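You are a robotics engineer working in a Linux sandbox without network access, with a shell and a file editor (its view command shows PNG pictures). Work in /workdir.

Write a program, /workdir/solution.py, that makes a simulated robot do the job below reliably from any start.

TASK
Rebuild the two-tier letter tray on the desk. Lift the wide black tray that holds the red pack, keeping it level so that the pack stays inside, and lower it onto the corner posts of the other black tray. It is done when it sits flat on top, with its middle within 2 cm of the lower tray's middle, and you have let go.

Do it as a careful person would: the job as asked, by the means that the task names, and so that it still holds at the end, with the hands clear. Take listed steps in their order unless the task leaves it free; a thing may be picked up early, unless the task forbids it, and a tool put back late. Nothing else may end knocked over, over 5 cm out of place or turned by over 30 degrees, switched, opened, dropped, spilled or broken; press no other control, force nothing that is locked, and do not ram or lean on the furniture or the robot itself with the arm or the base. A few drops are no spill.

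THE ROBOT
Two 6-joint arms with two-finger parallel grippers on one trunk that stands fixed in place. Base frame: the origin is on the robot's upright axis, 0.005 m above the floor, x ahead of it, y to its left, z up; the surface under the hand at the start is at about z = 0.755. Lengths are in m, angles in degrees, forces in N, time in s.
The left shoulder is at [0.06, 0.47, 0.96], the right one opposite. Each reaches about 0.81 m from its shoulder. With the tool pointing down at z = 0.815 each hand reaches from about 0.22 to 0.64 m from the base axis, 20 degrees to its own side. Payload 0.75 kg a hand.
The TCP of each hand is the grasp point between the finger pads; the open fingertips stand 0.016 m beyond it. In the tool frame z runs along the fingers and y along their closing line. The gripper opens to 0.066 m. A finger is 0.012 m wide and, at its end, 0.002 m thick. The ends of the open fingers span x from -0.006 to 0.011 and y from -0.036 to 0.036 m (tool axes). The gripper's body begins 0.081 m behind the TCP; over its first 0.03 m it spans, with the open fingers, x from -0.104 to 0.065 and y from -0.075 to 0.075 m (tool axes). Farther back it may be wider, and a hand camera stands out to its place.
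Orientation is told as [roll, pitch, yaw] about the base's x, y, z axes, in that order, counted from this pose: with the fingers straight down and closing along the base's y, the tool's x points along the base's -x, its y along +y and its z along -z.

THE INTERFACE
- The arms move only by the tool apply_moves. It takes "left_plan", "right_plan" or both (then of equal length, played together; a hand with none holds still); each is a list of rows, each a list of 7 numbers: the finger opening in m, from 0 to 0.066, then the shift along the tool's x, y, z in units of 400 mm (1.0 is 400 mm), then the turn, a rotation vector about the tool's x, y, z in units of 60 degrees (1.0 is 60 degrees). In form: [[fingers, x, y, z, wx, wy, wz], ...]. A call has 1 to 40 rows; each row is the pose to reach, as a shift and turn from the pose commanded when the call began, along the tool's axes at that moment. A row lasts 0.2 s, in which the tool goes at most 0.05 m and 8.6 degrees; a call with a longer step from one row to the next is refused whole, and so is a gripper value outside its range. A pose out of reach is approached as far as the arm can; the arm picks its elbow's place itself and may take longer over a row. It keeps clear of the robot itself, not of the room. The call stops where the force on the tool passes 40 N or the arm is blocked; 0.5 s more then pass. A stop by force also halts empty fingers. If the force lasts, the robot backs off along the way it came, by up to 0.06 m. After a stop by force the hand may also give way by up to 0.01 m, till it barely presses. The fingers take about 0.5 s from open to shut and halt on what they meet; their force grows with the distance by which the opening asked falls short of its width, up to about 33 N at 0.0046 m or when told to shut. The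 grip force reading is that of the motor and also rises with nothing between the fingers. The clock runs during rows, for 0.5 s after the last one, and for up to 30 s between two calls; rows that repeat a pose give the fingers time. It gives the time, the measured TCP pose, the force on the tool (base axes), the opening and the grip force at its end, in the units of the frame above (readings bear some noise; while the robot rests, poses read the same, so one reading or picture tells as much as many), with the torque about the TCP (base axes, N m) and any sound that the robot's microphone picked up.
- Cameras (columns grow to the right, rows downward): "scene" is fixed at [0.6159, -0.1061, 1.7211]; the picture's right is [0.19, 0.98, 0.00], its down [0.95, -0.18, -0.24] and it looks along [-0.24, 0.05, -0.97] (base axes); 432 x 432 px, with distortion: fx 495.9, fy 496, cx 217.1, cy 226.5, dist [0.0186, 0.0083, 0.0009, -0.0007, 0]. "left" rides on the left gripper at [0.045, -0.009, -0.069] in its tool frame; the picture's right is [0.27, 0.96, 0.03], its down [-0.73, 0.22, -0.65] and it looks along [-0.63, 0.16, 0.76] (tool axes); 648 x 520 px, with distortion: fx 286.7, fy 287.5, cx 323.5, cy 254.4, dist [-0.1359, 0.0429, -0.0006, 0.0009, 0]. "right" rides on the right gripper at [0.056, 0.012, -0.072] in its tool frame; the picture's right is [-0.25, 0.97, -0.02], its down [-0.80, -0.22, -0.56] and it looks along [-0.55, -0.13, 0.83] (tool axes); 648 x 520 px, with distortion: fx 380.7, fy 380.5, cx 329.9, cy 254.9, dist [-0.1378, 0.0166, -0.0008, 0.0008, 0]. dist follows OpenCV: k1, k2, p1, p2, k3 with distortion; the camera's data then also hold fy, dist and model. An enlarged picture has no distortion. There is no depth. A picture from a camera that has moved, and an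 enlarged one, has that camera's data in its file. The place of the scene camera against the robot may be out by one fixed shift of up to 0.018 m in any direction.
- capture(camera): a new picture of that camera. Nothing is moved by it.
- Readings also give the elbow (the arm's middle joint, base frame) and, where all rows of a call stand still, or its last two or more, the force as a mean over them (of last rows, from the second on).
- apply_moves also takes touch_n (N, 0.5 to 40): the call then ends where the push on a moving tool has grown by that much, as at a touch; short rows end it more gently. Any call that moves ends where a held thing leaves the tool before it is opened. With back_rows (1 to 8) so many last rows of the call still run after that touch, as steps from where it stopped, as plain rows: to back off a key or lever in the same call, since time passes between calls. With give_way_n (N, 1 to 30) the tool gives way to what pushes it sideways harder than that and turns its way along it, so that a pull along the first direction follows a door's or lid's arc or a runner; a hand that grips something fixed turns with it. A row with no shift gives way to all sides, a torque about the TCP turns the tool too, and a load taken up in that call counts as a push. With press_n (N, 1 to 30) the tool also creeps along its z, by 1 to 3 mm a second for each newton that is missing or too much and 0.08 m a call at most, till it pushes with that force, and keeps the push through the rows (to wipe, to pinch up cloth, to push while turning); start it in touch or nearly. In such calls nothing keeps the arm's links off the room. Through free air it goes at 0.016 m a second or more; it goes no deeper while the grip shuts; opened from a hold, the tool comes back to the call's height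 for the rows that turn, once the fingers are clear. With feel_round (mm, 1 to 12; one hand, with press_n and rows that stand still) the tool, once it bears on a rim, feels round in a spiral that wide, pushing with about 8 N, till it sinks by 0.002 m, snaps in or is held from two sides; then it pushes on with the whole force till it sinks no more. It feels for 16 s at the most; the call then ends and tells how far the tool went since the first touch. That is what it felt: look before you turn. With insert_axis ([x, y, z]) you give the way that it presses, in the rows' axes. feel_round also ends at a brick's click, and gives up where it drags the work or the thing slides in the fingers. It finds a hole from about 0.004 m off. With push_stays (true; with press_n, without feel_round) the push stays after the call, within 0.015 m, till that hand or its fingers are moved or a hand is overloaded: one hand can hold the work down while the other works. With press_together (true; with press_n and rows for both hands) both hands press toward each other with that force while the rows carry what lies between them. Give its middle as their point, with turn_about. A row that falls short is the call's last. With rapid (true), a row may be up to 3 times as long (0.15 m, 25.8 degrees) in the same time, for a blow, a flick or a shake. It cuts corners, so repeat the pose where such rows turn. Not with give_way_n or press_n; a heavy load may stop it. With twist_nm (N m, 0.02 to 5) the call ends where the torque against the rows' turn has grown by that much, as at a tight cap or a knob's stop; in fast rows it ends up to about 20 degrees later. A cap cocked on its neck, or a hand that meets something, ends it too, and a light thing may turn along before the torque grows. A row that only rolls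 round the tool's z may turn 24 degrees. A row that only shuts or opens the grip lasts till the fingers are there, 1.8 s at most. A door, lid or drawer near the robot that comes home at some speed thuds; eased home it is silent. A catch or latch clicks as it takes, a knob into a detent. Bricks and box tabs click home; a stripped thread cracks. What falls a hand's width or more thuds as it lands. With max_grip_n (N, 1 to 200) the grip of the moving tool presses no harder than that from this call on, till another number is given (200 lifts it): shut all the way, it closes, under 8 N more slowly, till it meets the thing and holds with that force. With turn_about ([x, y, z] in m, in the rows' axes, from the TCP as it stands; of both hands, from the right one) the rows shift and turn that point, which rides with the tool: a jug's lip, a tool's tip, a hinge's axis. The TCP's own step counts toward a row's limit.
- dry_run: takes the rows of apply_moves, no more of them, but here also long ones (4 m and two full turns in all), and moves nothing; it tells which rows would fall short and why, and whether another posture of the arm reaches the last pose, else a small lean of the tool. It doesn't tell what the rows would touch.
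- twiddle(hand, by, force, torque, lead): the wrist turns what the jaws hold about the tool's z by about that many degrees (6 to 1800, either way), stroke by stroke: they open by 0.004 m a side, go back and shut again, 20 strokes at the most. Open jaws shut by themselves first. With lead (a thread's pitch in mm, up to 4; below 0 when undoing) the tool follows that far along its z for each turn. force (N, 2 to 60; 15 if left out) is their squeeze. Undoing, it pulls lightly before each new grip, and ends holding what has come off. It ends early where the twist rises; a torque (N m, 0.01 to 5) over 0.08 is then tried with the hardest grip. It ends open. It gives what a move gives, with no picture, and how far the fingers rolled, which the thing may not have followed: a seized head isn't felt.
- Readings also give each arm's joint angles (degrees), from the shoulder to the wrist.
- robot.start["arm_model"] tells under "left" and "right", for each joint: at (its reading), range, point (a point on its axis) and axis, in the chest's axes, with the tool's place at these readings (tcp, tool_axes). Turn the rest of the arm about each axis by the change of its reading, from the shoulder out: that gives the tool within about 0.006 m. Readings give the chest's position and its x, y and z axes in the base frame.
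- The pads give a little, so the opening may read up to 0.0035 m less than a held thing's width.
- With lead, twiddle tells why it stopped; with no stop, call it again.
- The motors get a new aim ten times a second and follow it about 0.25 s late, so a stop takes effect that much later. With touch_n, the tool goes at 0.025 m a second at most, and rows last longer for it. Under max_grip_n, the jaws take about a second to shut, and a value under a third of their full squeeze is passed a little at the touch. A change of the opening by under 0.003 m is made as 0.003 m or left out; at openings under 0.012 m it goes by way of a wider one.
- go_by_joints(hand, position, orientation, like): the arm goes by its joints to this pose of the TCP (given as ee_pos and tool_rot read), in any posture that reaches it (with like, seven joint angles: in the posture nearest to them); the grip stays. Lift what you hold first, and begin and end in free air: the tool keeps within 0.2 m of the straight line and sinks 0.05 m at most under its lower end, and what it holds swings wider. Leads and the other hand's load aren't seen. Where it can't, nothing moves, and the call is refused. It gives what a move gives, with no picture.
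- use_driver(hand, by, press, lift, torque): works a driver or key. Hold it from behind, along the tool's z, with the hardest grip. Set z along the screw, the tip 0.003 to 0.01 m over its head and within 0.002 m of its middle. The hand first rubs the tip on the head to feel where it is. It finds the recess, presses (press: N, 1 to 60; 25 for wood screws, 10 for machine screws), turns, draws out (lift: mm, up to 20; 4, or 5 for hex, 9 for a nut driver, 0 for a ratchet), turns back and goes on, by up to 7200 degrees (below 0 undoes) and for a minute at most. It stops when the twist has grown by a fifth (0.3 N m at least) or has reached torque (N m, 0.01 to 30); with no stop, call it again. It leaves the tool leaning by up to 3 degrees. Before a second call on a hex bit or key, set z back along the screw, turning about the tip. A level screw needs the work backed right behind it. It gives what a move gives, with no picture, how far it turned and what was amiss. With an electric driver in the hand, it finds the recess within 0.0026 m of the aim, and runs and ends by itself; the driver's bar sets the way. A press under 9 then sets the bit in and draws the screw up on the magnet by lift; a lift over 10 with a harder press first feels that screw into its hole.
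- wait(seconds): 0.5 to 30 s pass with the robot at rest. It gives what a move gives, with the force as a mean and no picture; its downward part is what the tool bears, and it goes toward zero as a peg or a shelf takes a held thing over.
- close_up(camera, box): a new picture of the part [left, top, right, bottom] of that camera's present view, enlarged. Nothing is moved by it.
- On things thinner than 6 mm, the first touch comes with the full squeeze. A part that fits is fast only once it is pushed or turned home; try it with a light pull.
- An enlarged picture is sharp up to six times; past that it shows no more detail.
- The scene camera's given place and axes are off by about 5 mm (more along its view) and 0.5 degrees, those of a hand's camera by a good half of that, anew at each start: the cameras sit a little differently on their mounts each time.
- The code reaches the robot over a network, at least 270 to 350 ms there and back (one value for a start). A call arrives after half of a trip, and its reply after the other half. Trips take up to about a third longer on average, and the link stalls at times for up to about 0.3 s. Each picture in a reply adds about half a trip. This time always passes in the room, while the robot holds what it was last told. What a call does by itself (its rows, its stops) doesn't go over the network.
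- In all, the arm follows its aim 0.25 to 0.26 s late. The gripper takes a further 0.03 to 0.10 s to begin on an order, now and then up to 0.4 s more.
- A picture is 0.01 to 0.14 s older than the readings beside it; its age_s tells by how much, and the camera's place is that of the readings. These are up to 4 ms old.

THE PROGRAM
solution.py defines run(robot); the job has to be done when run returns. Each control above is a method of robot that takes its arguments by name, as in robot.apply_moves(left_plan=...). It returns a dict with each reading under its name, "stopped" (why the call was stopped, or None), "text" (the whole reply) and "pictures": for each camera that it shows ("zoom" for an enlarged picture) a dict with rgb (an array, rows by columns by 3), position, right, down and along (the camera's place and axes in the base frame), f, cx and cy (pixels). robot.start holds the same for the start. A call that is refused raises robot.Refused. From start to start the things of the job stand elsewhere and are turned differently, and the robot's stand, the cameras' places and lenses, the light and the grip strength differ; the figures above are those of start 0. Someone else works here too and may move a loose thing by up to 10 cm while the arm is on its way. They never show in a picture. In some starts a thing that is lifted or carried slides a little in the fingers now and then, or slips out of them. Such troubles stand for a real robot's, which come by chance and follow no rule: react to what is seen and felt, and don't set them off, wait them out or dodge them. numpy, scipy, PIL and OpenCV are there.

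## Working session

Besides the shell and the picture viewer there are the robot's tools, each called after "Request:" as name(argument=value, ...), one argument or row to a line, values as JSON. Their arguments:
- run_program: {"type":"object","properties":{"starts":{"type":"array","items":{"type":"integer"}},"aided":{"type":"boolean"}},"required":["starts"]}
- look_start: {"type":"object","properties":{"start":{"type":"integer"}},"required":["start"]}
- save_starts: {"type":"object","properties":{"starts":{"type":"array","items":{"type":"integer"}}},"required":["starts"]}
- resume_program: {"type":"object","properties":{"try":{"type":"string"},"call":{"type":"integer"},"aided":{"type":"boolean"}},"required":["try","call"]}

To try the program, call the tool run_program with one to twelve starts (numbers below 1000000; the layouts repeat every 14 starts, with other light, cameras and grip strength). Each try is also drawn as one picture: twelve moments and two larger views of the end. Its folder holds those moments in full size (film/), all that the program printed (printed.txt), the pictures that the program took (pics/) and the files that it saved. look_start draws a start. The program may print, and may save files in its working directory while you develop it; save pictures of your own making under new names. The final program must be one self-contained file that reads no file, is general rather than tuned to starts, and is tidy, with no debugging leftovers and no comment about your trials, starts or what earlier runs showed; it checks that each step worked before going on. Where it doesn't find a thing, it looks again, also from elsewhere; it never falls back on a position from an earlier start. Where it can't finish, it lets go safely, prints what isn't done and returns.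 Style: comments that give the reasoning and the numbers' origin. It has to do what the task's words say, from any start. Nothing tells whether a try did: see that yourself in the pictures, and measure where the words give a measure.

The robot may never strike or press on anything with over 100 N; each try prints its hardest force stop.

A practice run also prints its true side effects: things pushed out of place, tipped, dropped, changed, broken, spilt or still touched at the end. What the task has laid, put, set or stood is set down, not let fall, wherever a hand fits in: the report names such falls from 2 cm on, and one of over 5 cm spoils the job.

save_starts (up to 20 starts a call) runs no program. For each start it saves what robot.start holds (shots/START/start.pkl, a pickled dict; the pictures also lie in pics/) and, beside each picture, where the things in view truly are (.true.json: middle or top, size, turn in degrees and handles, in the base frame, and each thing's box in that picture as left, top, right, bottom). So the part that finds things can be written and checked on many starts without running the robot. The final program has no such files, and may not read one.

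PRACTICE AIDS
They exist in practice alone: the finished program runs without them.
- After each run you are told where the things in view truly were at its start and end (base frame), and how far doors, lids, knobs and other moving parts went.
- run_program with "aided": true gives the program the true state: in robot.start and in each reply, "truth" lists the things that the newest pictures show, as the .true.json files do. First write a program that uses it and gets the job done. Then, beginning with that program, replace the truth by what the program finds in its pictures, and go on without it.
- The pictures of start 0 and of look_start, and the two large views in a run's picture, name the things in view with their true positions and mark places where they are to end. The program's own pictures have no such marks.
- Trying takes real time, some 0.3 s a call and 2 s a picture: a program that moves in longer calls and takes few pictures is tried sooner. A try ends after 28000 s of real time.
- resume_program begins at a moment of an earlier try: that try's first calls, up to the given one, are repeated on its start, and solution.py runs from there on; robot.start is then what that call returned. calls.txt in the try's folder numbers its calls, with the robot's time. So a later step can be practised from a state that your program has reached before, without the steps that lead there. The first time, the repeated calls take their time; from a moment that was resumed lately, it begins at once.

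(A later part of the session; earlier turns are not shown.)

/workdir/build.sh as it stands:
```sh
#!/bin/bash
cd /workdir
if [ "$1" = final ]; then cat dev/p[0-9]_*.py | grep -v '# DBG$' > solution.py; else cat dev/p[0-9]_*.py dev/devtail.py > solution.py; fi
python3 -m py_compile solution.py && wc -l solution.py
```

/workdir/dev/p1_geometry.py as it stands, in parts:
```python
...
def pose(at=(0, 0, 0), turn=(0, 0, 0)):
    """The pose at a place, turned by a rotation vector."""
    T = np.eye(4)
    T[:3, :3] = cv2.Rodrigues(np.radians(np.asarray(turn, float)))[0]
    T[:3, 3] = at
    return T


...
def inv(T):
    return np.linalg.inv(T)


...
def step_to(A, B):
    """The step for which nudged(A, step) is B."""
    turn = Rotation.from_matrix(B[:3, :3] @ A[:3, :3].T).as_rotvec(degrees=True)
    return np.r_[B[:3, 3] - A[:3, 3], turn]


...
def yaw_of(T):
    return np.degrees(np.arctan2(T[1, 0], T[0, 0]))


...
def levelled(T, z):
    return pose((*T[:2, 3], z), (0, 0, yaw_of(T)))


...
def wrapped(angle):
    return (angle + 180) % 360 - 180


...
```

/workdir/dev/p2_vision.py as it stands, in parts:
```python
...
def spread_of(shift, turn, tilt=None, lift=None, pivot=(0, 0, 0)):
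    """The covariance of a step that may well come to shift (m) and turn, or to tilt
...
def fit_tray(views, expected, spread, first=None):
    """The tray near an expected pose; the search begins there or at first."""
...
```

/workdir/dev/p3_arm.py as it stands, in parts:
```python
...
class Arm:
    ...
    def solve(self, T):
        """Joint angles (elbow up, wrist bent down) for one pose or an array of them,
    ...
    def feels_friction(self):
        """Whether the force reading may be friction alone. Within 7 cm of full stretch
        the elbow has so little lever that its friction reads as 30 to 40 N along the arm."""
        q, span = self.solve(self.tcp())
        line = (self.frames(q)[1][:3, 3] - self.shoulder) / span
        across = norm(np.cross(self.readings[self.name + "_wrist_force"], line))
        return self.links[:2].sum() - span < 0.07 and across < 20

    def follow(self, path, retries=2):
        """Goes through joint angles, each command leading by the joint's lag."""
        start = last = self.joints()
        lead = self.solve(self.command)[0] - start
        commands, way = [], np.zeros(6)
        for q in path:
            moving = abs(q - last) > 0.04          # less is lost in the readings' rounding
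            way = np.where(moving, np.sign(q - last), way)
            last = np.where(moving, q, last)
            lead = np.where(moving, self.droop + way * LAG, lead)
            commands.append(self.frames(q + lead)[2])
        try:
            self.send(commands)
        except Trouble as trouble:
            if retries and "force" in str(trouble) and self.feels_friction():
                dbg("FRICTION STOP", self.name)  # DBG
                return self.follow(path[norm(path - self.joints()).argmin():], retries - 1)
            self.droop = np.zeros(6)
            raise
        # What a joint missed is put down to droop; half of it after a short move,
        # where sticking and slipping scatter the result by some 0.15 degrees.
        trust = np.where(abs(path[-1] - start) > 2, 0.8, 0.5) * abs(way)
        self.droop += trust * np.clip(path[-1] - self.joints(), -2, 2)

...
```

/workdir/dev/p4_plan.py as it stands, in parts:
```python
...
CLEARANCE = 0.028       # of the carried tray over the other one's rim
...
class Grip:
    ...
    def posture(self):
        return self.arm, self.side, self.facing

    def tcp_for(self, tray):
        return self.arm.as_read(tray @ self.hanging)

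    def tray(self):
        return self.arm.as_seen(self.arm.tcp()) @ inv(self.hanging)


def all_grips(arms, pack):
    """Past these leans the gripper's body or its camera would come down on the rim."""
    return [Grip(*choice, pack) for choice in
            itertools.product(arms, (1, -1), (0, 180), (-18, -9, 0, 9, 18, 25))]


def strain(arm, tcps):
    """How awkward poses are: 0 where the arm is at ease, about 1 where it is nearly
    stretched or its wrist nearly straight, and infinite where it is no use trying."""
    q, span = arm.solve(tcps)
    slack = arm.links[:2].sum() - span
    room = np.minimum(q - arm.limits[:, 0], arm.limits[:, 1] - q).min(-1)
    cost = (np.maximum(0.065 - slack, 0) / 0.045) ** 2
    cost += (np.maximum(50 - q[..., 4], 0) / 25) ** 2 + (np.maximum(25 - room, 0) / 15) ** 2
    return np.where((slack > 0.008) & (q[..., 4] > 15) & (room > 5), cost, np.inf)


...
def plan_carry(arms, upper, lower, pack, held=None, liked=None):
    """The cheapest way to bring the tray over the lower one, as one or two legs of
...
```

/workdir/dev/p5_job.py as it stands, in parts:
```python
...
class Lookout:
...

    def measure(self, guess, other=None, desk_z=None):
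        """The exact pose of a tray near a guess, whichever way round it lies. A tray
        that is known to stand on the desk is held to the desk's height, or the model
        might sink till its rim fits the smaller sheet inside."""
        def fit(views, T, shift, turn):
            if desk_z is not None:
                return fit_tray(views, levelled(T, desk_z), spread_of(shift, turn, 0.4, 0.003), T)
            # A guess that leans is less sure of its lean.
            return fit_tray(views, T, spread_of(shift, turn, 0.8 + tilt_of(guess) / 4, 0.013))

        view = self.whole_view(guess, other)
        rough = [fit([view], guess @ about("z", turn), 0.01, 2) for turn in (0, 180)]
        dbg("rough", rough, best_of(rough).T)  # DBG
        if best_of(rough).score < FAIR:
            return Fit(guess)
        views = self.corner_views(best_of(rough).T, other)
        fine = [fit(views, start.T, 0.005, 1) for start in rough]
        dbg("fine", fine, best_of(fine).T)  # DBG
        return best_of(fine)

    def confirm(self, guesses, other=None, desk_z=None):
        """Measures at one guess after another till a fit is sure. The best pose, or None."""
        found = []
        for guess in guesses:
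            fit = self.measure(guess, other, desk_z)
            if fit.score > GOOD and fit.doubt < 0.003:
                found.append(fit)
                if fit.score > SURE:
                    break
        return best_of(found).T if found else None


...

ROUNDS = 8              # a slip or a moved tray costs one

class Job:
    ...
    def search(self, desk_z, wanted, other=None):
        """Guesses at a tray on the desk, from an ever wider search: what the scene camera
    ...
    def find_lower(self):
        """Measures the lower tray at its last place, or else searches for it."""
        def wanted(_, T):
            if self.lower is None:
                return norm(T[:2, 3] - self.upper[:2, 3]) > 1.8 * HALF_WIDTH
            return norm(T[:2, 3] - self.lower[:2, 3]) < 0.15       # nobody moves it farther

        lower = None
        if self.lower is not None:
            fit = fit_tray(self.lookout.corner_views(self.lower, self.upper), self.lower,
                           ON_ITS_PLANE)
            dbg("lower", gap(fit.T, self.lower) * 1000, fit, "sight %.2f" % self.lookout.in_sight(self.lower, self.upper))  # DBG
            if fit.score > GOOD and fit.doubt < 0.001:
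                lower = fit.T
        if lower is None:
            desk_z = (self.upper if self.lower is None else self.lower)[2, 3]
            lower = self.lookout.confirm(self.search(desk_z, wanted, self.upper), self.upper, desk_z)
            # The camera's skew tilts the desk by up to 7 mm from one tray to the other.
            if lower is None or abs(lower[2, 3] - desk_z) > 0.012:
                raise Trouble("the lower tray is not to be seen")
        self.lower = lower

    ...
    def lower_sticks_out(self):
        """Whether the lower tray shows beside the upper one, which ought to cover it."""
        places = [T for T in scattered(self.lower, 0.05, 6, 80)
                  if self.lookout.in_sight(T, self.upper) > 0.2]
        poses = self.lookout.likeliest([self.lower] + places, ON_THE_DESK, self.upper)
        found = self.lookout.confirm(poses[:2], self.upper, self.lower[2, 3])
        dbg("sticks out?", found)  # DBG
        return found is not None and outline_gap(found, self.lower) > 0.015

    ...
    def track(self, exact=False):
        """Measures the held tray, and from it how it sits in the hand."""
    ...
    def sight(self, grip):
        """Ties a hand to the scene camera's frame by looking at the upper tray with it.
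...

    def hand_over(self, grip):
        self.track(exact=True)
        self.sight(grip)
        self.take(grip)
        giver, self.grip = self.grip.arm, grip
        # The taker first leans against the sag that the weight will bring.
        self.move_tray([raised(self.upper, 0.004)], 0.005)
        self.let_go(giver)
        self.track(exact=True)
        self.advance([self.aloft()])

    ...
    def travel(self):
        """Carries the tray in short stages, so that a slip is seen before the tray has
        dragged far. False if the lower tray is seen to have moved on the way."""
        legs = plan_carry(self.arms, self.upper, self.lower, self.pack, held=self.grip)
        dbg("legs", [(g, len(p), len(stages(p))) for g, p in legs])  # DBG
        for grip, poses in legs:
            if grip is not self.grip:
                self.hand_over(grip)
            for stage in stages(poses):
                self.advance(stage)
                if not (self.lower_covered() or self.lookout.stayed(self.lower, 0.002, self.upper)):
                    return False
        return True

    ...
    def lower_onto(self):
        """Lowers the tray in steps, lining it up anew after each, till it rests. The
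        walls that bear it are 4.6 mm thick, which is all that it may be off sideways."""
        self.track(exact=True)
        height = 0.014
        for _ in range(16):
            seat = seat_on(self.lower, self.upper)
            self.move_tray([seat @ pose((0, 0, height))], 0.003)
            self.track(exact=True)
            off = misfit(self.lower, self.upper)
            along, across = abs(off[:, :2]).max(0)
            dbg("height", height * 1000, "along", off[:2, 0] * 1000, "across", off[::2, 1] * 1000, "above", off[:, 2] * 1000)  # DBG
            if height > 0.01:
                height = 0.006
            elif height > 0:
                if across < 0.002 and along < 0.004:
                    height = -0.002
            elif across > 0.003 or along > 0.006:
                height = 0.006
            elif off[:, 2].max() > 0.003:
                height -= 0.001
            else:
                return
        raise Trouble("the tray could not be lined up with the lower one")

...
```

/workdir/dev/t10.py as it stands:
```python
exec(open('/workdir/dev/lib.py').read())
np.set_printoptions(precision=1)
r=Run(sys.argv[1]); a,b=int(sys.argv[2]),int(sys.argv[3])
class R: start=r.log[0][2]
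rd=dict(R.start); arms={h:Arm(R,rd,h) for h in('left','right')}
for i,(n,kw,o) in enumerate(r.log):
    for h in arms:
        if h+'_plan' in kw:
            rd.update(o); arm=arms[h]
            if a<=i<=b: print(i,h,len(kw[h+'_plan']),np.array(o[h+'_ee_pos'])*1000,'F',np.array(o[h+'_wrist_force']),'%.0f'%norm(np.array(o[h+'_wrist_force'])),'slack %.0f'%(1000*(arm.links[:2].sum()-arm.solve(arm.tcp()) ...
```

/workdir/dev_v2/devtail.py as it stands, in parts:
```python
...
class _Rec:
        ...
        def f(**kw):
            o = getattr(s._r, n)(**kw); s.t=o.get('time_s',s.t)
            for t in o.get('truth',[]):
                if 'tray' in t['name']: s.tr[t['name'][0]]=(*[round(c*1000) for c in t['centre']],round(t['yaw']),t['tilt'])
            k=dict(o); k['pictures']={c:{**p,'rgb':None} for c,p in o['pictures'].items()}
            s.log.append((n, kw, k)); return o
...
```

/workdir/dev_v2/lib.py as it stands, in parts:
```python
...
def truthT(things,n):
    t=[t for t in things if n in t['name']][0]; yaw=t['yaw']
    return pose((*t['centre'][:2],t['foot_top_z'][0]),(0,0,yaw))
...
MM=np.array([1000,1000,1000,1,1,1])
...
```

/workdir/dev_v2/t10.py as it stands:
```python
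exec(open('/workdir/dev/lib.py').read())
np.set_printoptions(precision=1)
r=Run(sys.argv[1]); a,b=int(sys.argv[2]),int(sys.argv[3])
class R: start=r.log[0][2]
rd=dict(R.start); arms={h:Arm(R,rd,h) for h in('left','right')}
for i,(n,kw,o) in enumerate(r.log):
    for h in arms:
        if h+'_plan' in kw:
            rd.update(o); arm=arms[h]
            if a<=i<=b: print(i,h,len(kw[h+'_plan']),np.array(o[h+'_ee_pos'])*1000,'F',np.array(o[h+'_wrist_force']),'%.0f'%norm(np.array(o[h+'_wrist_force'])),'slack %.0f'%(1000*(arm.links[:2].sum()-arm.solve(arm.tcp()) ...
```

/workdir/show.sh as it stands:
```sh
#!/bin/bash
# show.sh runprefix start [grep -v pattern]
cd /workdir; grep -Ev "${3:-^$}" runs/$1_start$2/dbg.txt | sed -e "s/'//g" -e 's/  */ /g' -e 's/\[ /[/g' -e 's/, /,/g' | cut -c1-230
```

```bash
cd /workdir && ./show.sh 017 201 | grep -E 'FRICTION|TROUBLE|legs|grip|sticks' | cut -c1-110; python3 dev/t10.py 017_start201 0 999 | grep -B1 stopped | grep -v '^--' | sed 's/  */ /g'; python3 dev/t10.py 017_start203 0 999 | grep -B1 stopped | sed 's/  */ /g';  ./show.sh 017 203 | grep -E 'FRICTION|TROUBLE|legs|grip|sticks|INJECT' | cut -c1-110
```

```text
16 6s grip right/1/0/-9/30
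19 24s grip right/1/0/-9/30
36 42s legs [(right/1/0/-9/30,25,17)]
43 57s FRICTION STOP right | {u: (405,-159,881,4,1)}
44 58s FRICTION STOP right | {u: (405,-159,883,5,0)}
45 60s TROUBLE the right arm was stopped: stopped in row 3 (right hand): the force on the tool passed its limi
48 63s FRICTION STOP right | {u: (407,-162,863,7,2)}
49 65s FRICTION STOP right | {u: (406,-161,862,7,2)}
119 135s grip right/-1/0/0/30
122 152s grip right/-1/0/0/30
139 171s legs [(right/-1/0/0/30,5,3),(left/1/180/25/30,21,13)]
242 297s sticks out? @(458 96 799 -178.6 0.7)
260 321s FRICTION STOP left | {u: (445,99,859,-176,6)}
261 322s FRICTION STOP left | {u: (447,103,860,-176,8)}
262 324s TROUBLE the left arm was stopped: stopped in row 6 (left hand): the force on the tool passed its limi
304 382s grip left/-1/0/0/30
307 394s grip left/-1/0/0/30
325 415s legs [(left/-1/0/0/30,25,2)]
337 428s sticks out? @(458 94 799 -178.3 0.7)
40 right 9 [406.8 -42.2 886.5] F [-24.5 -29.9 -7.4] 39 slack 9 [ 48.9 68.6 19.4 5.8 101.9 53.5] 
43 right 14 [400.1 -42.1 879.8] F [-23.6 -28.5 -6.3] 38 slack 11 [ 49.5 67.8 22.3 5.6 100.6 51.5] stopped in row 3 (ri
44 right 14 [399.0 -42.8 881.9] F [-23.6 -26.1 -6.2] 36 slack 12 [ 49.5 67.2 23.0 5.8 100.5 50.7] stopped in row 4 (ri
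45 right 13 [397.1 -43.5 880.7] F [-23.4 -28.1 -7.2] 37 slack 15 [ 49.6 66.2 25.2 5.7 99.2 49.2] stopped in row 3 (ri
46 left 3 [ 261.8 470.0 1055.0] F [-9.2 1.2 -8.5] 13 slack 246 [ 0.3 -17.7 107.0 -0.3 92.1 0.3] 
48 right 18 [397.0 -45.4 864.8] F [-23.2 -27.5 -4.7] 36 slack 19 [ 49.1 66.0 28.7 6.8 96.0 48.4] stopped in row 4 (ri
49 right 18 [395.2 -44.8 865.0] F [-23.2 -28.2 -6.0] 37 slack 20 [ 49.0 65.4 29.8 7.4 95.2 47.7] stopped in row 4 (ri
50 right 17 [395.0 -46.4 863.9] F [-22.6 -27.0 -5.3] 36 slack 24 [ 48.9 64.3 32.2 7.6 93.4 47.3] stopped in row 4 (ri
254 left 5 [438.0 -17.6 847.7] F [-0.8 3.7 3.6] 5 slack 0 [-61.2 83.7 0.8 28.9 92.9 -57.0] 
260 left 20 [441.2 -24.4 856.9] F [-1.2 2.2 0.6] 3 slack 5 [-61.4 76.4 14.0 29.6 84.1 -62.2] stopped in row 7 (le
261 left 16 [441.9 -20.9 856.3] F [-17.4 31.8 -3.6] 36 slack 8 [-61.5 74.1 19.0 30.7 81.6 -63.3] stopped in row 4 (le
262 left 13 [444.5 -28.6 865.4] F [-6.5 11.8 -1.4] 14 slack 8 [-61.7 73.8 18.2 31.1 80.2 -64.2] stopped in row 6 (le
53 right 8 [ 441.6 57.3 881.6] F [-18.5 -32.1 -5.9] 38 slack 14 [ 58.5 67.5 25.1 -15.5 68.0 60.8] 
65 right 6 [ 437.7 44.9 848.3] F [-14.2 -24.6 -3.8] 29 slack 23 [ 58.2 67.1 31.7 -15.9 64.6 61.4] stopped in row 3 (ri
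66 right 7 [ 435.5 43.2 853.4] F [-18.0 -28.0 -3.7] 33 slack 25 [ 58.2 66.0 32.7 -15.6 64.6 61.0] stopped in row 3 (ri
67 right 7 [ 435.1 41.2 850.0] F [-16.1 -25.7 -4.1] 31 slack 27 [ 58.2 65.6 34.2 -15.9 63.7 61.3] stopped in row 3 (ri
15 7s grip right/-1/0/0/30
18 23s grip right/-1/0/25/30
38 46s INJECT E lower @(448 167 799 0.7 0.2)
38 46s legs [(right/-1/0/25/30,25,8)]
64 73s sticks out? @(478 128 798 -4.5 0.5)
65 85s FRICTION STOP right | {u: (431,157,845,1,3)}
66 86s FRICTION STOP right | {u: (429,156,847,1,1)}
67 87s TROUBLE the right arm was stopped: stopped in row 3 (right hand): the force on the tool passed its limi
128 149s grip left/1/0/0/30
131 158s grip left/1/0/0/30
166 187s legs [(left/1/0/0/30,25,3)]
193 218s sticks out? None
```

```bash
cd /workdir && grep -h ' sight [rl]' runs/01[1237]*/dbg.txt | sed 's/.*\[//; s/\].*//' | python3 -c "
import sys,numpy as np
a=np.array([l.split() for l in sys.stdin],float); print(len(a),a.std(0).round(1),abs(a).max(0))"
python3 - <<'E'
p='dev/p4_plan.py'; s=open(p).read()
s=s.replace('''    cost = (np.maximum(0.065 - slack, 0) / 0.045) ** 2
''','''    # With under 30 mm of slack, the elbow's friction alone may set off the force stop.
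    cost = (np.maximum(0.075 - slack, 0) / 0.045) ** 2 + (np.maximum(0.045 - slack, 0) / 0.009) ** 2
''')
open(p,'w').write(s)
p='dev/p3_arm.py'; s=open(p).read()
s=s.replace("Within 7 cm of full stretch","Within 5 cm of full stretch").replace("- span < 0.07 and","- span < 0.05 and").replace("retries=2):","retries=8):")
open(p,'w').write(s)
E
cat > dev/t4c.py <<'E'
exec(open('/workdir/dev/lib.py').read())
from multiprocessing import Pool
def one(s):
    st=pickle.load(open(f'shots/{s}/start.pkl','rb'))
    class R: start=st
    job=Job(R); rng=np.random.default_rng(s)
    th=json.load(open(glob.glob(f'shots/{s}/pics/*scene*.true.json')[0])); th=th['things'] if isinstance(th,dict) else th
    U,L=truthT(th,'upper'),truthT(th,'lower'); o='%2d'%s
    for k in range(5):
        sh=rng.normal(size=3)*.009*(k>0)
        for a in job.arms: a.shift=sh; a.skew=pose(turn=rng.normal(size=3)*2.5*(k>0))
        legs=plan_carry(job.arms,U,L,np.array([-.03,-.005,.02]))
        o+=' | '+'+'.join('%s%d/%d/%d:%.0f'%(g.arm.name[0],g.side,g.facing,g.lean,1000*(g.arm.links[:2].sum()-g.arm.solve(g.tcp_for(p))[1].max())) for g,p in legs)+(' FLIP' if abs(wrapped(yaw_of(legs[-1][1][-1])-yaw_of(L)))>90 else '')
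    return o
for o in Pool().map(one,range(14)): print(o)
E
export OMP_NUM_THREADS=1 OPENBLAS_NUM_THREADS=1; python3 dev/t4c.py; ./show.sh 017 200 | grep -E 'INJECT|sticks|TROUBLE|rough|fine' | awk '$1>50 && $1<150' | cut -c1-120
```

```text
61 [ 9.7 10.5  5.7  2.1  1.9  3. ] [25.1 20.2 16.8  4.3  4.3  8. ]
 0 | r-1/0/-9:45 | r-1/0/-9:56 | r-1/0/-9:39 | r-1/0/-9:54 | r-1/0/-18:48
 1 | r1/0/9:41 | r1/0/9:40 | r1/0/18:50 | r1/0/9:37 | r1/0/9:44
 2 | r-1/0/-9:50 | r-1/0/-9:59 | r-1/0/-9:54 | r-1/0/0:71 | r-1/0/-9:44
 3 | r-1/0/0:80+l1/0/9:73 | r-1/0/9:64+l1/0/9:71 | r-1/0/0:69+l1/0/9:71 | r-1/0/0:68+l1/0/0:72 | r-1/0/0:94+l1/0/0:77
 4 | r-1/0/-9:78 | r-1/0/0:95 | r-1/0/-9:88 | r-1/0/-9:92 | r-1/0/-9:70
 5 | r1/0/9:54+l-1/0/0:75 | r1/0/18:54+l-1/180/0:85 | r1/0/9:70+l-1/0/0:82 | r1/0/9:55+l-1/0/0:84 | r1/0/0:37
 6 | r1/0/25:42 | r1/0/25:42 | r-1/0/9:55+l1/0/9:58 | r1/0/25:46 | r1/0/25:48
 7 | r-1/0/0:78+l1/0/9:76 | r-1/0/0:74+l1/0/9:76 | r-1/0/0:71+l1/0/0:77 | r-1/0/0:74+l1/0/0:69 | r-1/0/0:79+l1/0/9:75
 8 | r-1/0/-18:58 | r-1/0/-18:50 | r-1/0/-18:65 | r-1/0/-18:80 | r-1/0/-18:62
 9 | r1/0/18:44 | r1/0/18:55 | r1/0/25:53 | r1/0/25:57 | r1/0/25:56
10 | r-1/0/0:82+l1/0/0:81 | r-1/0/0:76+l1/0/0:91 | r-1/0/0:80+l1/0/0:81 | r-1/0/0:68+l1/0/0:69 | r-1/0/0:76+l1/0/0:86
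11 | l1/0/25:51 | l1/0/18:50 | l1/0/18:52 | l1/0/25:41 | l1/0/18:44
12 | r-1/0/0:75+l1/0/0:78 | r-1/0/-9:72+l1/0/0:71 | r-1/0/0:73+l1/0/0:69 | r-1/0/0:68+l1/0/0:82 | r-1/0/0:72+l1/0/0:78
13 | r-1/0/0:79 | r-1/0/0:74 | r-1/0/-9:86 | r-1/0/0:81 | r-1/0/-9:95
54 77s INJECT E lower @(480 -77 787 -14.8 1.0)
68 101s rough [<s1.00 d2.9 q1.67 e42>,<s0.74 d2.8 q1.21 e26>] @(490 -27 785 -18.7 0.3)
72 101s fine [<s1.00 d2.2 q1.65 e93>,<s0.54 d1.5 q0.96 e29>] @(489 -27 785 -18.8 0.6)
72 101s sticks out? @(489 -27 785 -18.8 0.6)
80 111s rough [<s0.97 d2.7 q1.59 e46>,<s0.78 d2.2 q1.16 e25>] @(490 -27 785 -18.7 0.3)
84 111s fine [<s1.00 d2.0 q1.66 e120>,<s0.57 d1.3 q0.87 e24>] @(489 -27 785 -18.8 0.6)
```

```bash
cd /workdir && ./show.sh 017 200 | grep -E 'height|TROUBLE|put down|SEATED|fine| lower ' | cut -c1-140; ./show.sh 017 209 | awk '$1>25 && $1<130' | grep -v -E 'rough|fine|SEATED' | cut -c1-150
```

```text
8 7s fine [<s0.98 d0.3 q1.65 e266>,<s0.56 d0.5 q0.91 e61>] @(415 -312 788 -6.0 0.9)
15 7s fine [<s0.98 d0.3 q1.58 e252>,<s0.61 d0.6 q0.93 e69>] @(490 -27 787 -18.8 1.0)
15 7s SEATED? along [-8.8 43.6] across [-260.5 -331.5] above [-59.5 -58.9 -59.0 -58.4]
21 30s TROUBLE the upper tray is no longer where it was
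32 40s fine [<s0.99 d0.3 q1.65 e267>,<s0.56 d0.5 q0.90 e58>] @(415 -312 788 -6.0 0.9)
37 40s lower 0.1 <s0.97 d0.2 q1.59 e256> sight 1.00
37 40s SEATED? along [-8.8 43.7] across [-260.4 -331.5] above [-59.3 -58.7 -58.8 -58.2]
54 77s lower 0.0 <s1.00 d0.2 q1.62 e264> sight 1.00
54 77s INJECT E lower @(480 -77 787 -14.8 1.0)
72 101s fine [<s1.00 d2.2 q1.65 e93>,<s0.54 d1.5 q0.96 e29>] @(489 -27 785 -18.8 0.6)
78 111s lower 21.7 <s0.25 d0.4 q0.35 e-30> sight 0.35
84 111s fine [<s1.00 d2.0 q1.66 e120>,<s0.57 d1.3 q0.87 e24>] @(489 -27 785 -18.8 0.6)
107 142s height 14.0 along [3.4 2.6] across [-1.6 -0.5] above [13.5 14.1 12.9 13.5]
113 147s height 6.0 along [2.2 1.0] across [-0.2 1.4] above [7.4 8.0 6.3 6.9]
119 153s height -2.0 along [3.3 2.0] across [1.2 3.0] above [5.5 3.7 2.5 0.7]
125 157s height 6.0 along [-0.5 0.5] across [0.5 -1.0] above [4.2 4.3 1.2 1.3]
131 162s height -2.0 along [1.6 0.7] across [0.9 2.1] above [5.9 4.0 2.8 0.9]
137 167s height -3.0 along [2.1 0.9] across [1.2 3.0] above [7.0 3.8 4.0 0.8]
143 172s height -4.0 along [2.1 0.9] across [1.2 2.9] above [7.5 4.0 4.4 0.9]
149 177s height -5.0 along [2.1 1.0] across [1.2 2.9] above [7.1 4.0 4.0 0.9]
155 182s height -6.0 along [2.2 1.0] across [1.4 3.0] above [5.8 3.9 2.7 0.7]
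161 187s height 6.0 along [-2.9 -0.5] across [1.1 -2.1] above [4.4 4.6 1.3 1.5]
167 192s height 6.0 along [-3.5 -0.9] across [0.7 -2.9] above [4.3 4.4 1.0 1.1]
173 197s height 6.0 along [-3.0 -0.8] across [0.7 -2.3] above [4.4 4.5 1.1 1.1]
179 202s height 6.0 along [-2.7 -0.8] across [0.8 -1.9] above [4.4 4.4 1.1 1.1]
185 206s height -2.0 along [-0.2 -0.3] across [1.1 1.2] above [4.4 4.3 1.2 1.0]
191 211s height -3.0 along [1.0 0.2] across [1.7 2.9] above [4.6 4.1 1.4 0.9]
197 216s height -4.0 along [1.2 0.2] across [1.8 3.2] above [6.9 3.8 3.8 0.7]
197 216s TROUBLE the tray could not be lined up with the lower one
199 221s put down @(491 -25 845 -19.1 0.6)
210 232s fine [<s0.99 d0.3 q1.48 e224>,<s0.57 d0.5 q0.89 e55>] @(490 -24 848 -19.0 1.1)
211 232s SEATED? along [1.5 0.6] across [2.2 3.5] above [4.2 4.0 1.2 0.9]
38 46s lower 0.1 <s0.98 d0.2 q1.76 e311> sight 1.00
38 46s grip right/-1/0/-9/17
41 64s stayed 0.2 <s0.99 d0.4 q1.72 e104> sight 0.79
41 64s sight right [-1.7 -6.1 1.6 -0.4 -1.0 -4.5] <s0.98 d0.7 q1.65 e82>
41 64s grip right/-1/0/-9/17
44 70s stayed 0.2 <s1.00 d0.4 q1.75 e105> sight 0.84
45 74s at wall [0.8 1.2 0.4 0.0 -0.0 0.2]
47 76s stayed 0.6 <s1.00 d0.4 q1.72 e101> sight 0.81
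49 79s track [-1.7 -2.6 -9.7 -4.3 0.3 0.7] <s1.00 d3.2 q1.66 e95> @(467 -365 793 -6.0 4.8) | {u: (467,-371,794,-6,5)}
51 82s track [-0.1 1.1 -0.3 0.1 0.1 0.2] <s1.00 d3.0 q1.76 e104> @(464 -368 867 -5.9 0.6) | {u: (464,-374,868,-6,1)}
55 82s lower 0.1 <s0.99 d0.2 q1.75 e307> sight 1.00
55 82s INJECT D lower @(446 -63 781 -95.9 0.3)
55 82s legs [(right/-1/0/-9/17,25,11)]
57 88s track [-0.5 -0.6 -0.7 -0.5 -0.7 0.0] <s0.99 d3.6 q1.71 e101> @(446 -342 872 -14.2 1.2) | {u: (446,-348,872,-15,0)}
59 91s track [-1.8 -1.4 -4.7 -0.8 1.6 -0.1] <s1.00 d2.9 q1.75 e104> @(417 -302 865 -25.7 1.6) | {u: (417,-308,866,-26,2)}
61 94s track [-0.6 -1.4 -1.5 -0.4 0.6 -0.0] <s1.00 d2.8 q1.82 e110> @(409 -292 871 -44.6 0.6) | {u: (410,-298,871,-45,1)}
63 98s track [-2.0 -0.4 -7.2 0.2 2.2 0.2] <s1.00 d2.4 q1.80 e108> @(411 -293 864 -58.0 1.9) | {u: (411,-299,863,-58,2)}
65 101s track [0.8 -2.3 -2.4 -0.0 -0.2 -0.1] <s1.00 d2.4 q1.80 e107> @(409 -293 867 -71.8 0.3) | {u: (410,-299,868,-72,1)}
67 104s track [0.4 -1.1 -0.8 -0.1 -0.4 0.1] <s1.00 d2.3 q1.83 e108> @(414 -261 866 -76.8 0.5) | {u: (414,-267,867,-77,1)}
67 104s TROUBLE the tray has slid too far in the fingers
69 106s track [0.1 0.0 -0.3 0.2 -0.1 0.0] <s1.00 d2.3 q1.84 e109> @(414 -261 865 -76.8 0.3)
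69 106s put down @(413 -269 830 -76.1 14.6)
81 120s grip right/-1/180/9/17
84 140s stayed 0.6 <s0.99 d0.4 q1.82 e119> sight 0.89
84 140s sight right [2.7 -4.9 1.3 -0.3 -1.3 -4.6] <s1.00 d0.7 q1.73 e86>
84 140s grip right/-1/180/-18/17
87 145s stayed 0.6 <s0.98 d0.4 q1.80 e103> sight 0.78
90 152s at wall [-0.8 -0.3 -1.2 0.1 0.1 0.2]
92 154s stayed 1.6 <s1.00 d0.4 q1.81 e107> sight 0.80 | {u: (418,-273,823,-78,13)}
94 157s track [0.7 -1.4 -10.0 -0.3 4.6 -1.2] <s1.00 d1.8 q1.73 e109> @(417 -270 836 -79.7 13.4) | {u: (417,-276,836,-80,13)}
98 157s exact [0.8 -2.0 -10.4 -0.4 4.7 -1.2] <s1.00 d0.4 q1.65 e234> @(417 -271 835 -79.8 13.3)
100 162s track [-0.1 -0.0 -2.2 -0.8 0.3 0.2] <s1.00 d2.2 q1.82 e106> @(414 -264 865 -79.7 0.8) | {u: (414,-270,866,-80,1)}
104 162s lower 22.3 <s0.30 d0.4 q0.43 e-49> sight 0.70
110 162s legs [(right/-1/180/-18/17,25,6)]
112 175s track [0.2 0.3 -0.6 -0.2 0.0 0.1] <s1.00 d2.1 q1.84 e112> @(409 -211 868 -81.2 0.5) | {u: (409,-217,870,-82,1)}
113 175s stayed 0.7 <s1.00 d0.5 q1.64 e76> sight 0.71
115 179s track [0.4 0.2 -0.2 -0.0 0.1 0.1] <s1.00 d2.0 q1.83 e110> @(404 -159 868 -83.8 0.2) | {u: (405,-165,870,-84,0)}
116 179s stayed 0.7 <s1.00 d0.5 q1.65 e69> sight 0.66
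118 183s track [-1.5 -0.5 -7.1 -0.7 1.9 -0.1] <s1.00 d1.9 q1.85 e111> @(397 -108 861 -86.9 2.1) | {u: (398,-115,861,-87,2)}
120 185s track [0.4 0.2 -0.5 0.1 -0.3 0.1] <s1.00 d1.9 q1.84 e111> @(398 -106 868 -86.3 0.1) | {u: (399,-112,868,-87,0)}
121 185s stayed 0.6 <s1.00 d0.5 q1.69 e68> sight 0.62
123 190s track [0.3 -0.2 -0.2 -0.1 0.1 -0.0] <s0.99 d1.9 q1.75 e102> @(394 -54 869 -88.3 0.2) | {u: (395,-60,869,-89,0)}
124 190s stayed 0.6 <s1.00 d0.5 q1.71 e53> sight 0.45
126 194s track [-0.1 0.6 0.2 0.2 -0.4 0.2] <s1.00 d1.8 q1.83 e112> @(411 -23 868 -89.9 0.2) | {u: (413,-29,868,-90,0)}
127 194s stayed 0.5 <s1.00 d0.6 q1.61 e39> sight 0.34
129 198s track [0.1 1.2 -1.0 0.2 0.0 0.1] <s1.00 d1.8 q1.82 e110> @(466 -22 867 -89.8 0.3) | {u: (467,-28,868,-90,0)}
```

```bash
cd /workdir && python3 - <<'E'
exec(open('/workdir/dev/lib.py').read())
A=[];B=[]
for d in sorted(glob.glob('runs/01[1-7]*')):
    if d.endswith('013_start103') or not os.path.exists(d+'/log.pkl'): continue
    fits=pickle.load(open(d+'/log.pkl','rb'))[1]; fs=[f for f in fits if len(f[1])==4][:4]
    U,L=max(fs[:2],key=lambda f:f[6])[4],max(fs[2:],key=lambda f:f[6])[4]
    A.append((step_to(levelled(L,U[2,3]),L)*MM)[2:5]); B.append((step_to(U@levelled(inv(U)@L,0),L)*MM)[2:5])
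for X in (np.array(A),np.array(B),(np.array(A)+B)/2): print(len(X),X.mean(0),np.sqrt((X**2).mean(0)),abs(X).max(0))
E
```

```text
34 [-0.42 -0.01 -0.09] [ 1.74  0.35  0.34] [ 3.47  0.90  0.93]
34 [ 0.19  0.11  0.05] [ 1.28  0.24  0.24] [ 3.08  0.62  0.75]
34 [-0.11  0.05 -0.02] [ 1.19  0.24  0.22] [ 2.28  0.56  0.53]
```

```bash
cd /workdir && python3 - <<'E'
p='dev/p5_job.py'; s=open(p).read()
for a,b in [
('''    def measure(self, guess, other=None, desk_z=None):
        """The exact pose of a tray near a guess, whichever way round it lies. A tray
        that is known to stand on the desk is held to the desk's height, or the model
        might sink till its rim fits the smaller sheet inside."""
        def fit(views, T, shift, turn):
            if desk_z is not None:
                return fit_tray(views, levelled(T, desk_z), spread_of(shift, turn, 0.4, 0.003), T)
''','''    def measure(self, guess, other=None, desk=None):
        """The exact pose of a tray near a guess, whichever way round it lies. Given a
        pose on the desk, the model is held to that plane; else it might sink till its
        rim fits the smaller sheet inside the tray."""
        def fit(views, T, shift, turn):
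            if desk is not None:
                standing = desk @ levelled(inv(desk) @ T, 0)
                return fit_tray(views, standing, spread_of(shift, turn, 0.2, 0.0015), T)
'''),
("def confirm(self, guesses, other=None, desk_z=None):","def confirm(self, guesses, other=None, desk=None):"),
("fit = self.measure(guess, other, desk_z)","fit = self.measure(guess, other, desk)"),
('''            desk_z = (self.upper if self.lower is None else self.lower)[2, 3]
            lower = self.lookout.confirm(self.search(desk_z, wanted, self.upper), self.upper, desk_z)
            # The camera's skew tilts the desk by up to 7 mm from one tray to the other.
            if lower is None or abs(lower[2, 3] - desk_z) > 0.012:
''','''            desk = self.upper if self.lower is None else self.lower
            guesses = self.search(desk[2, 3], wanted, self.upper)
            lower = self.lookout.confirm(guesses, self.upper, desk)
            if lower is None or abs(lower[2, 3] - desk[2, 3]) > CLEARANCE / 2:
'''),
("confirm(poses[:2], self.upper, self.lower[2, 3])","confirm(poses[:2], self.upper, self.lower)"),
('''            elif off[:, 2].max() > 0.003:
                height -= 0.001
''','''            elif off[:, 2].mean() > 0.004 and height > -0.005:
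                height -= 0.002
'''),
('''    def hand_over(self, grip):
        self.track(exact=True)
        self.sight(grip)
''','''    def hand_over(self, planned, poses):
        """The other hand takes the tray, at the lean that suits the rest of the route."""
        self.track(exact=True)
        self.sight(planned)
        grip = min((g for g in all_grips(self.arms, self.pack) if g.posture() == planned.posture()),
                   key=lambda g: g.cost + strain(g.arm, g.tcp_for(poses)).max())
'''),
("self.hand_over(grip)","self.hand_over(grip, poses)"),
("ROUNDS = 8              # a slip","ROUNDS = 10             # a slip"),
]:
    assert a in s,a
    s=s.replace(a,b)
open(p,'w').write(s)
E
./build.sh
```

```text
1426 solution.py
```

Request:
run_program(
  starts=[103,201,117,131,112,113,122,118,123,127],
)

```text
start 103: the program ran to its end; ended at 305 s after 239 calls; force stops 0; side effects: none; picture: runs/018_start103/film.png
truly, at the start (base frame, m): upper letter tray middle [0.475, -0.246, 0.797], turned 1.0 degrees; lower letter tray middle [0.454, 0.09, 0.797], turned -179.0 degrees; memory stick pack middle [0.441, -0.227, 0.78], turned 11.0 degrees; order form middle [0.454, 0.09, 0.771], its own corners [[0.304, 0.193, 0.77], [0.307, -0.017, 0.771], [0.604, -0.012, 0.771], [0.601, 0.198, 0.77]], 100% lying open; HDMI cable box middle [0.737, 0.068, 0.898], turned 91.0 degrees
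truly, at the end (base frame, m): upper letter tray middle [0.455, 0.09, 0.857], turned -179.0 degrees; lower letter tray middle [0.454, 0.09, 0.797], turned -179.0 degrees; computer mouse middle [0.433, -0.748, 0.787], turned -69.0 degrees
Backing off: the right arm was stopped: stopped in row 6 (right hand): the held thing left the tool; the commanded pose is now the measured one.
Done: the trays are stacked, the pack inside.

start 201: the program ran to its end; ended at 259 s after 195 calls; force stops 0; side effects: none; picture: runs/018_start201/film.png
truly, at the start (base frame, m): upper letter tray middle [0.475, -0.246, 0.797], turned 1.0 degrees; lower letter tray middle [0.454, 0.09, 0.797], turned -179.0 degrees; memory stick pack middle [0.441, -0.227, 0.78], turned 11.0 degrees; order form middle [0.454, 0.09, 0.771], its own corners [[0.304, 0.193, 0.77], [0.307, -0.017, 0.771], [0.604, -0.012, 0.771], [0.601, 0.198, 0.77]], 100% lying open; HDMI cable box middle [0.737, 0.068, 0.898], turned 91.0 degrees
truly, at the end (base frame, m): upper letter tray middle [0.454, 0.089, 0.857], turned -179.0 degrees; lower letter tray middle [0.454, 0.09, 0.797], turned -179.0 degrees; computer mouse middle [0.433, -0.748, 0.787], turned -69.0 degrees
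Done: the trays are stacked, the pack inside.

start 117: the program ran to its end; ended at 228 s after 171 calls; force stops 0; side effects: none; picture: runs/018_start117/film.png
truly, at the start (base frame, m): upper letter tray middle [0.475, -0.246, 0.797], turned 1.0 degrees; lower letter tray middle [0.454, 0.09, 0.797], turned -179.0 degrees; order form middle [0.454, 0.09, 0.771], its own corners [[0.304, 0.193, 0.77], [0.307, -0.017, 0.771], [0.604, -0.012, 0.771], [0.601, 0.198, 0.77]], 100% lying open; memory stick pack middle [0.441, -0.227, 0.78], turned 11.0 degrees; HDMI cable box middle [0.737, 0.068, 0.898], turned 91.0 degrees; HDMI cable box middle [0.765, 0.068, 0.898], turned 91.0 degrees; cable display middle [0.803, 0.066, 0.919], turned 91.0 degrees
truly, at the end (base frame, m): upper letter tray middle [0.456, 0.089, 0.857], turned -179.0 degrees; lower letter tray middle [0.454, 0.09, 0.797], turned -179.0 degrees; computer mouse middle [0.433, -0.748, 0.787], turned -69.0 degrees
Done: the trays are stacked, the pack inside.

start 131: the program ran to its end; ended at 206 s after 157 calls; force stops 0; side effects: none; picture: runs/018_start131/film.png
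truly, at the start (base frame, m): upper letter tray middle [0.475, -0.246, 0.797], turned 1.0 degrees; lower letter tray middle [0.454, 0.09, 0.797], turned -179.0 degrees; memory stick pack middle [0.441, -0.227, 0.78], turned 11.0 degrees; order form middle [0.454, 0.09, 0.771], its own corners [[0.304, 0.193, 0.77], [0.307, -0.017, 0.771], [0.604, -0.012, 0.771], [0.601, 0.198, 0.77]], 100% lying open; prepaid card middle [0.732, -0.076, 0.768], turned 87.0 degrees; HDMI cable box middle [0.765, 0.068, 0.898], turned 91.0 degrees
truly, at the end (base frame, m): upper letter tray middle [0.455, 0.089, 0.857], turned -179.0 degrees; lower letter tray middle [0.454, 0.09, 0.797], turned -179.0 degrees; computer mouse middle [0.433, -0.748, 0.787], turned -69.0 degrees
Done: the trays are stacked, the pack inside.

start 112: the program ran to its end; ended at 138 s after 104 calls; force stops 0; side effects: none; picture: runs/018_start112/film.png
truly, at the start (base frame, m): upper letter tray middle [0.536, -0.27, 0.785], turned 3.0 degrees; lower letter tray middle [0.454, 0.06, 0.785], turned -84.0 degrees; memory stick pack middle [0.501, -0.252, 0.768], turned 13.0 degrees; order form middle [0.454, 0.06, 0.758], its own corners [[0.364, -0.098, 0.758], [0.573, -0.077, 0.759], [0.543, 0.219, 0.759], [0.334, 0.197, 0.758]], 100% lying open
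truly, at the end (base frame, m): upper letter tray middle [0.454, 0.061, 0.845], turned -84.0 degrees; lower letter tray middle [0.454, 0.06, 0.785], turned -84.0 degrees
Done: the trays are stacked, the pack inside.

start 113: the program ran to its end; ended at 204 s after 178 calls; force stops 0; side effects: none; picture: runs/018_start113/film.png
truly, at the start (base frame, m): upper letter tray middle [0.57, -0.324, 0.786], turned 2.0 degrees; lower letter tray middle [0.478, -0.032, 0.786], turned -177.0 degrees; order form middle [0.478, -0.032, 0.759], its own corners [[0.324, 0.065, 0.759], [0.335, -0.145, 0.759], [0.632, -0.13, 0.759], [0.621, 0.08, 0.759]], 100% lying open; memory stick pack middle [0.535, -0.306, 0.768], turned 12.0 degrees; prepaid card middle [0.733, -0.074, 0.756], turned 15.0 degrees; HDMI cable box middle [0.784, 0.084, 0.887], turned 73.0 degrees; computer mouse middle [0.476, -0.768, 0.774], turned -89.0 degrees
truly, at the end (base frame, m): upper letter tray middle [0.479, -0.033, 0.846], turned -177.0 degrees; lower letter tray middle [0.478, -0.032, 0.786], turned -177.0 degrees
Done: the trays are stacked, the pack inside.

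start 122: the program ran to its end; ended at 207 s after 170 calls; force stops 0; side effects: none; picture: runs/018_start122/film.png
truly, at the start (base frame, m): upper letter tray middle [0.462, -0.177, 0.796], turned 6.0 degrees; lower letter tray middle [0.435, 0.13, 0.796], turned -2.0 degrees; order form middle [0.435, 0.13, 0.769], its own corners [[0.58, 0.02, 0.769], [0.587, 0.229, 0.769], [0.29, 0.239, 0.77], [0.283, 0.03, 0.769]], 100% lying open; memory stick pack middle [0.426, -0.161, 0.778], turned 16.0 degrees; HDMI cable box middle [0.743, 0.188, 0.901], turned 92.0 degrees; prepaid card middle [0.693, 0.02, 0.766], turned 71.0 degrees
truly, at the end (base frame, m): upper letter tray middle [0.435, 0.131, 0.856], turned -2.0 degrees; lower letter tray middle [0.435, 0.13, 0.796], turned -2.0 degrees; memory stick pack middle [0.402, 0.15, 0.838], turned 8.0 degrees
Backing off: the right arm was stopped: stopped in row 5 (right hand): the held thing left the tool; the commanded pose is now the measured one.
Done: the trays are stacked, the pack inside.

start 118: the program ran to its end; ended at 129 s after 106 calls; force stops 0; side effects: none; picture: runs/018_start118/film.png
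truly, at the start (base frame, m): upper letter tray middle [0.507, -0.317, 0.784], turned -4.0 degrees; lower letter tray middle [0.51, 0.048, 0.783], turned 85.0 degrees; order form middle [0.51, 0.048, 0.757], its own corners [[0.628, 0.186, 0.757], [0.419, 0.205, 0.757], [0.392, -0.09, 0.757], [0.601, -0.11, 0.757]], 100% lying open; memory stick pack middle [0.475, -0.295, 0.766], turned 6.0 degrees; HDMI cable box middle [0.691, 0.056, 0.892], turned 84.0 degrees; HDMI cable box middle [0.722, 0.053, 0.892], turned 84.0 degrees; cable display middle [0.761, 0.047, 0.91], turned 84.0 degrees; HDMI cable box middle [0.752, 0.05, 0.892], turned 84.0 degrees; HDMI cable box middle [0.783, 0.047, 0.892], turned 84.0 degrees
truly, at the end (base frame, m): upper letter tray middle [0.51, 0.048, 0.843], turned 84.0 degrees; lower letter tray middle [0.51, 0.048, 0.783], turned 85.0 degrees; computer mouse middle [0.374, -0.748, 0.772], turned -40.0 degrees
Done: the trays are stacked, the pack inside.

start 123: the program ran to its end; ended at 124 s after 112 calls; force stops 0; side effects: none; picture: runs/018_start123/film.png
truly, at the start (base frame, m): upper letter tray middle [0.508, -0.051, 0.79], turned -1.0 degrees; lower letter tray middle [0.529, 0.26, 0.79], turned -5.0 degrees; memory stick pack middle [0.474, -0.03, 0.772], turned 9.0 degrees; order form middle [0.529, 0.259, 0.763], its own corners [[0.667, 0.141, 0.763], [0.687, 0.35, 0.763], [0.391, 0.378, 0.763], [0.371, 0.169, 0.763]], 100% lying open
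truly, at the end (base frame, m): upper letter tray middle [0.529, 0.259, 0.85], turned -6.0 degrees; lower letter tray middle [0.529, 0.26, 0.79], turned -5.0 degrees; computer mouse middle [0.478, -0.516, 0.778], turned -57.0 degrees; memory stick pack middle [0.497, 0.281, 0.832], turned 5.0 degrees
Done: the trays are stacked, the pack inside.

start 127: the program ran to its end; ended at 166 s after 120 calls; force stops 0; side effects: none; picture: runs/018_start127/film.png
truly, at the start (base frame, m): upper letter tray middle [0.57, -0.324, 0.786], turned 2.0 degrees; lower letter tray middle [0.478, -0.032, 0.786], turned -177.0 degrees; memory stick pack middle [0.535, -0.306, 0.768], turned 12.0 degrees; order form middle [0.478, -0.032, 0.759], its own corners [[0.324, 0.065, 0.759], [0.335, -0.145, 0.759], [0.632, -0.13, 0.759], [0.621, 0.08, 0.759]], 100% lying open; payment leaflet middle [0.814, -0.356, 0.756], its own corners [[0.982, -0.427, 0.756], [0.937, -0.222, 0.756], [0.647, -0.286, 0.756], [0.692, -0.491, 0.756]], 100% lying open
truly, at the end (base frame, m): upper letter tray middle [0.477, -0.032, 0.846], turned -177.0 degrees; lower letter tray middle [0.478, -0.032, 0.786], turned -177.0 degrees
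Done: the trays are stacked, the pack inside.
```

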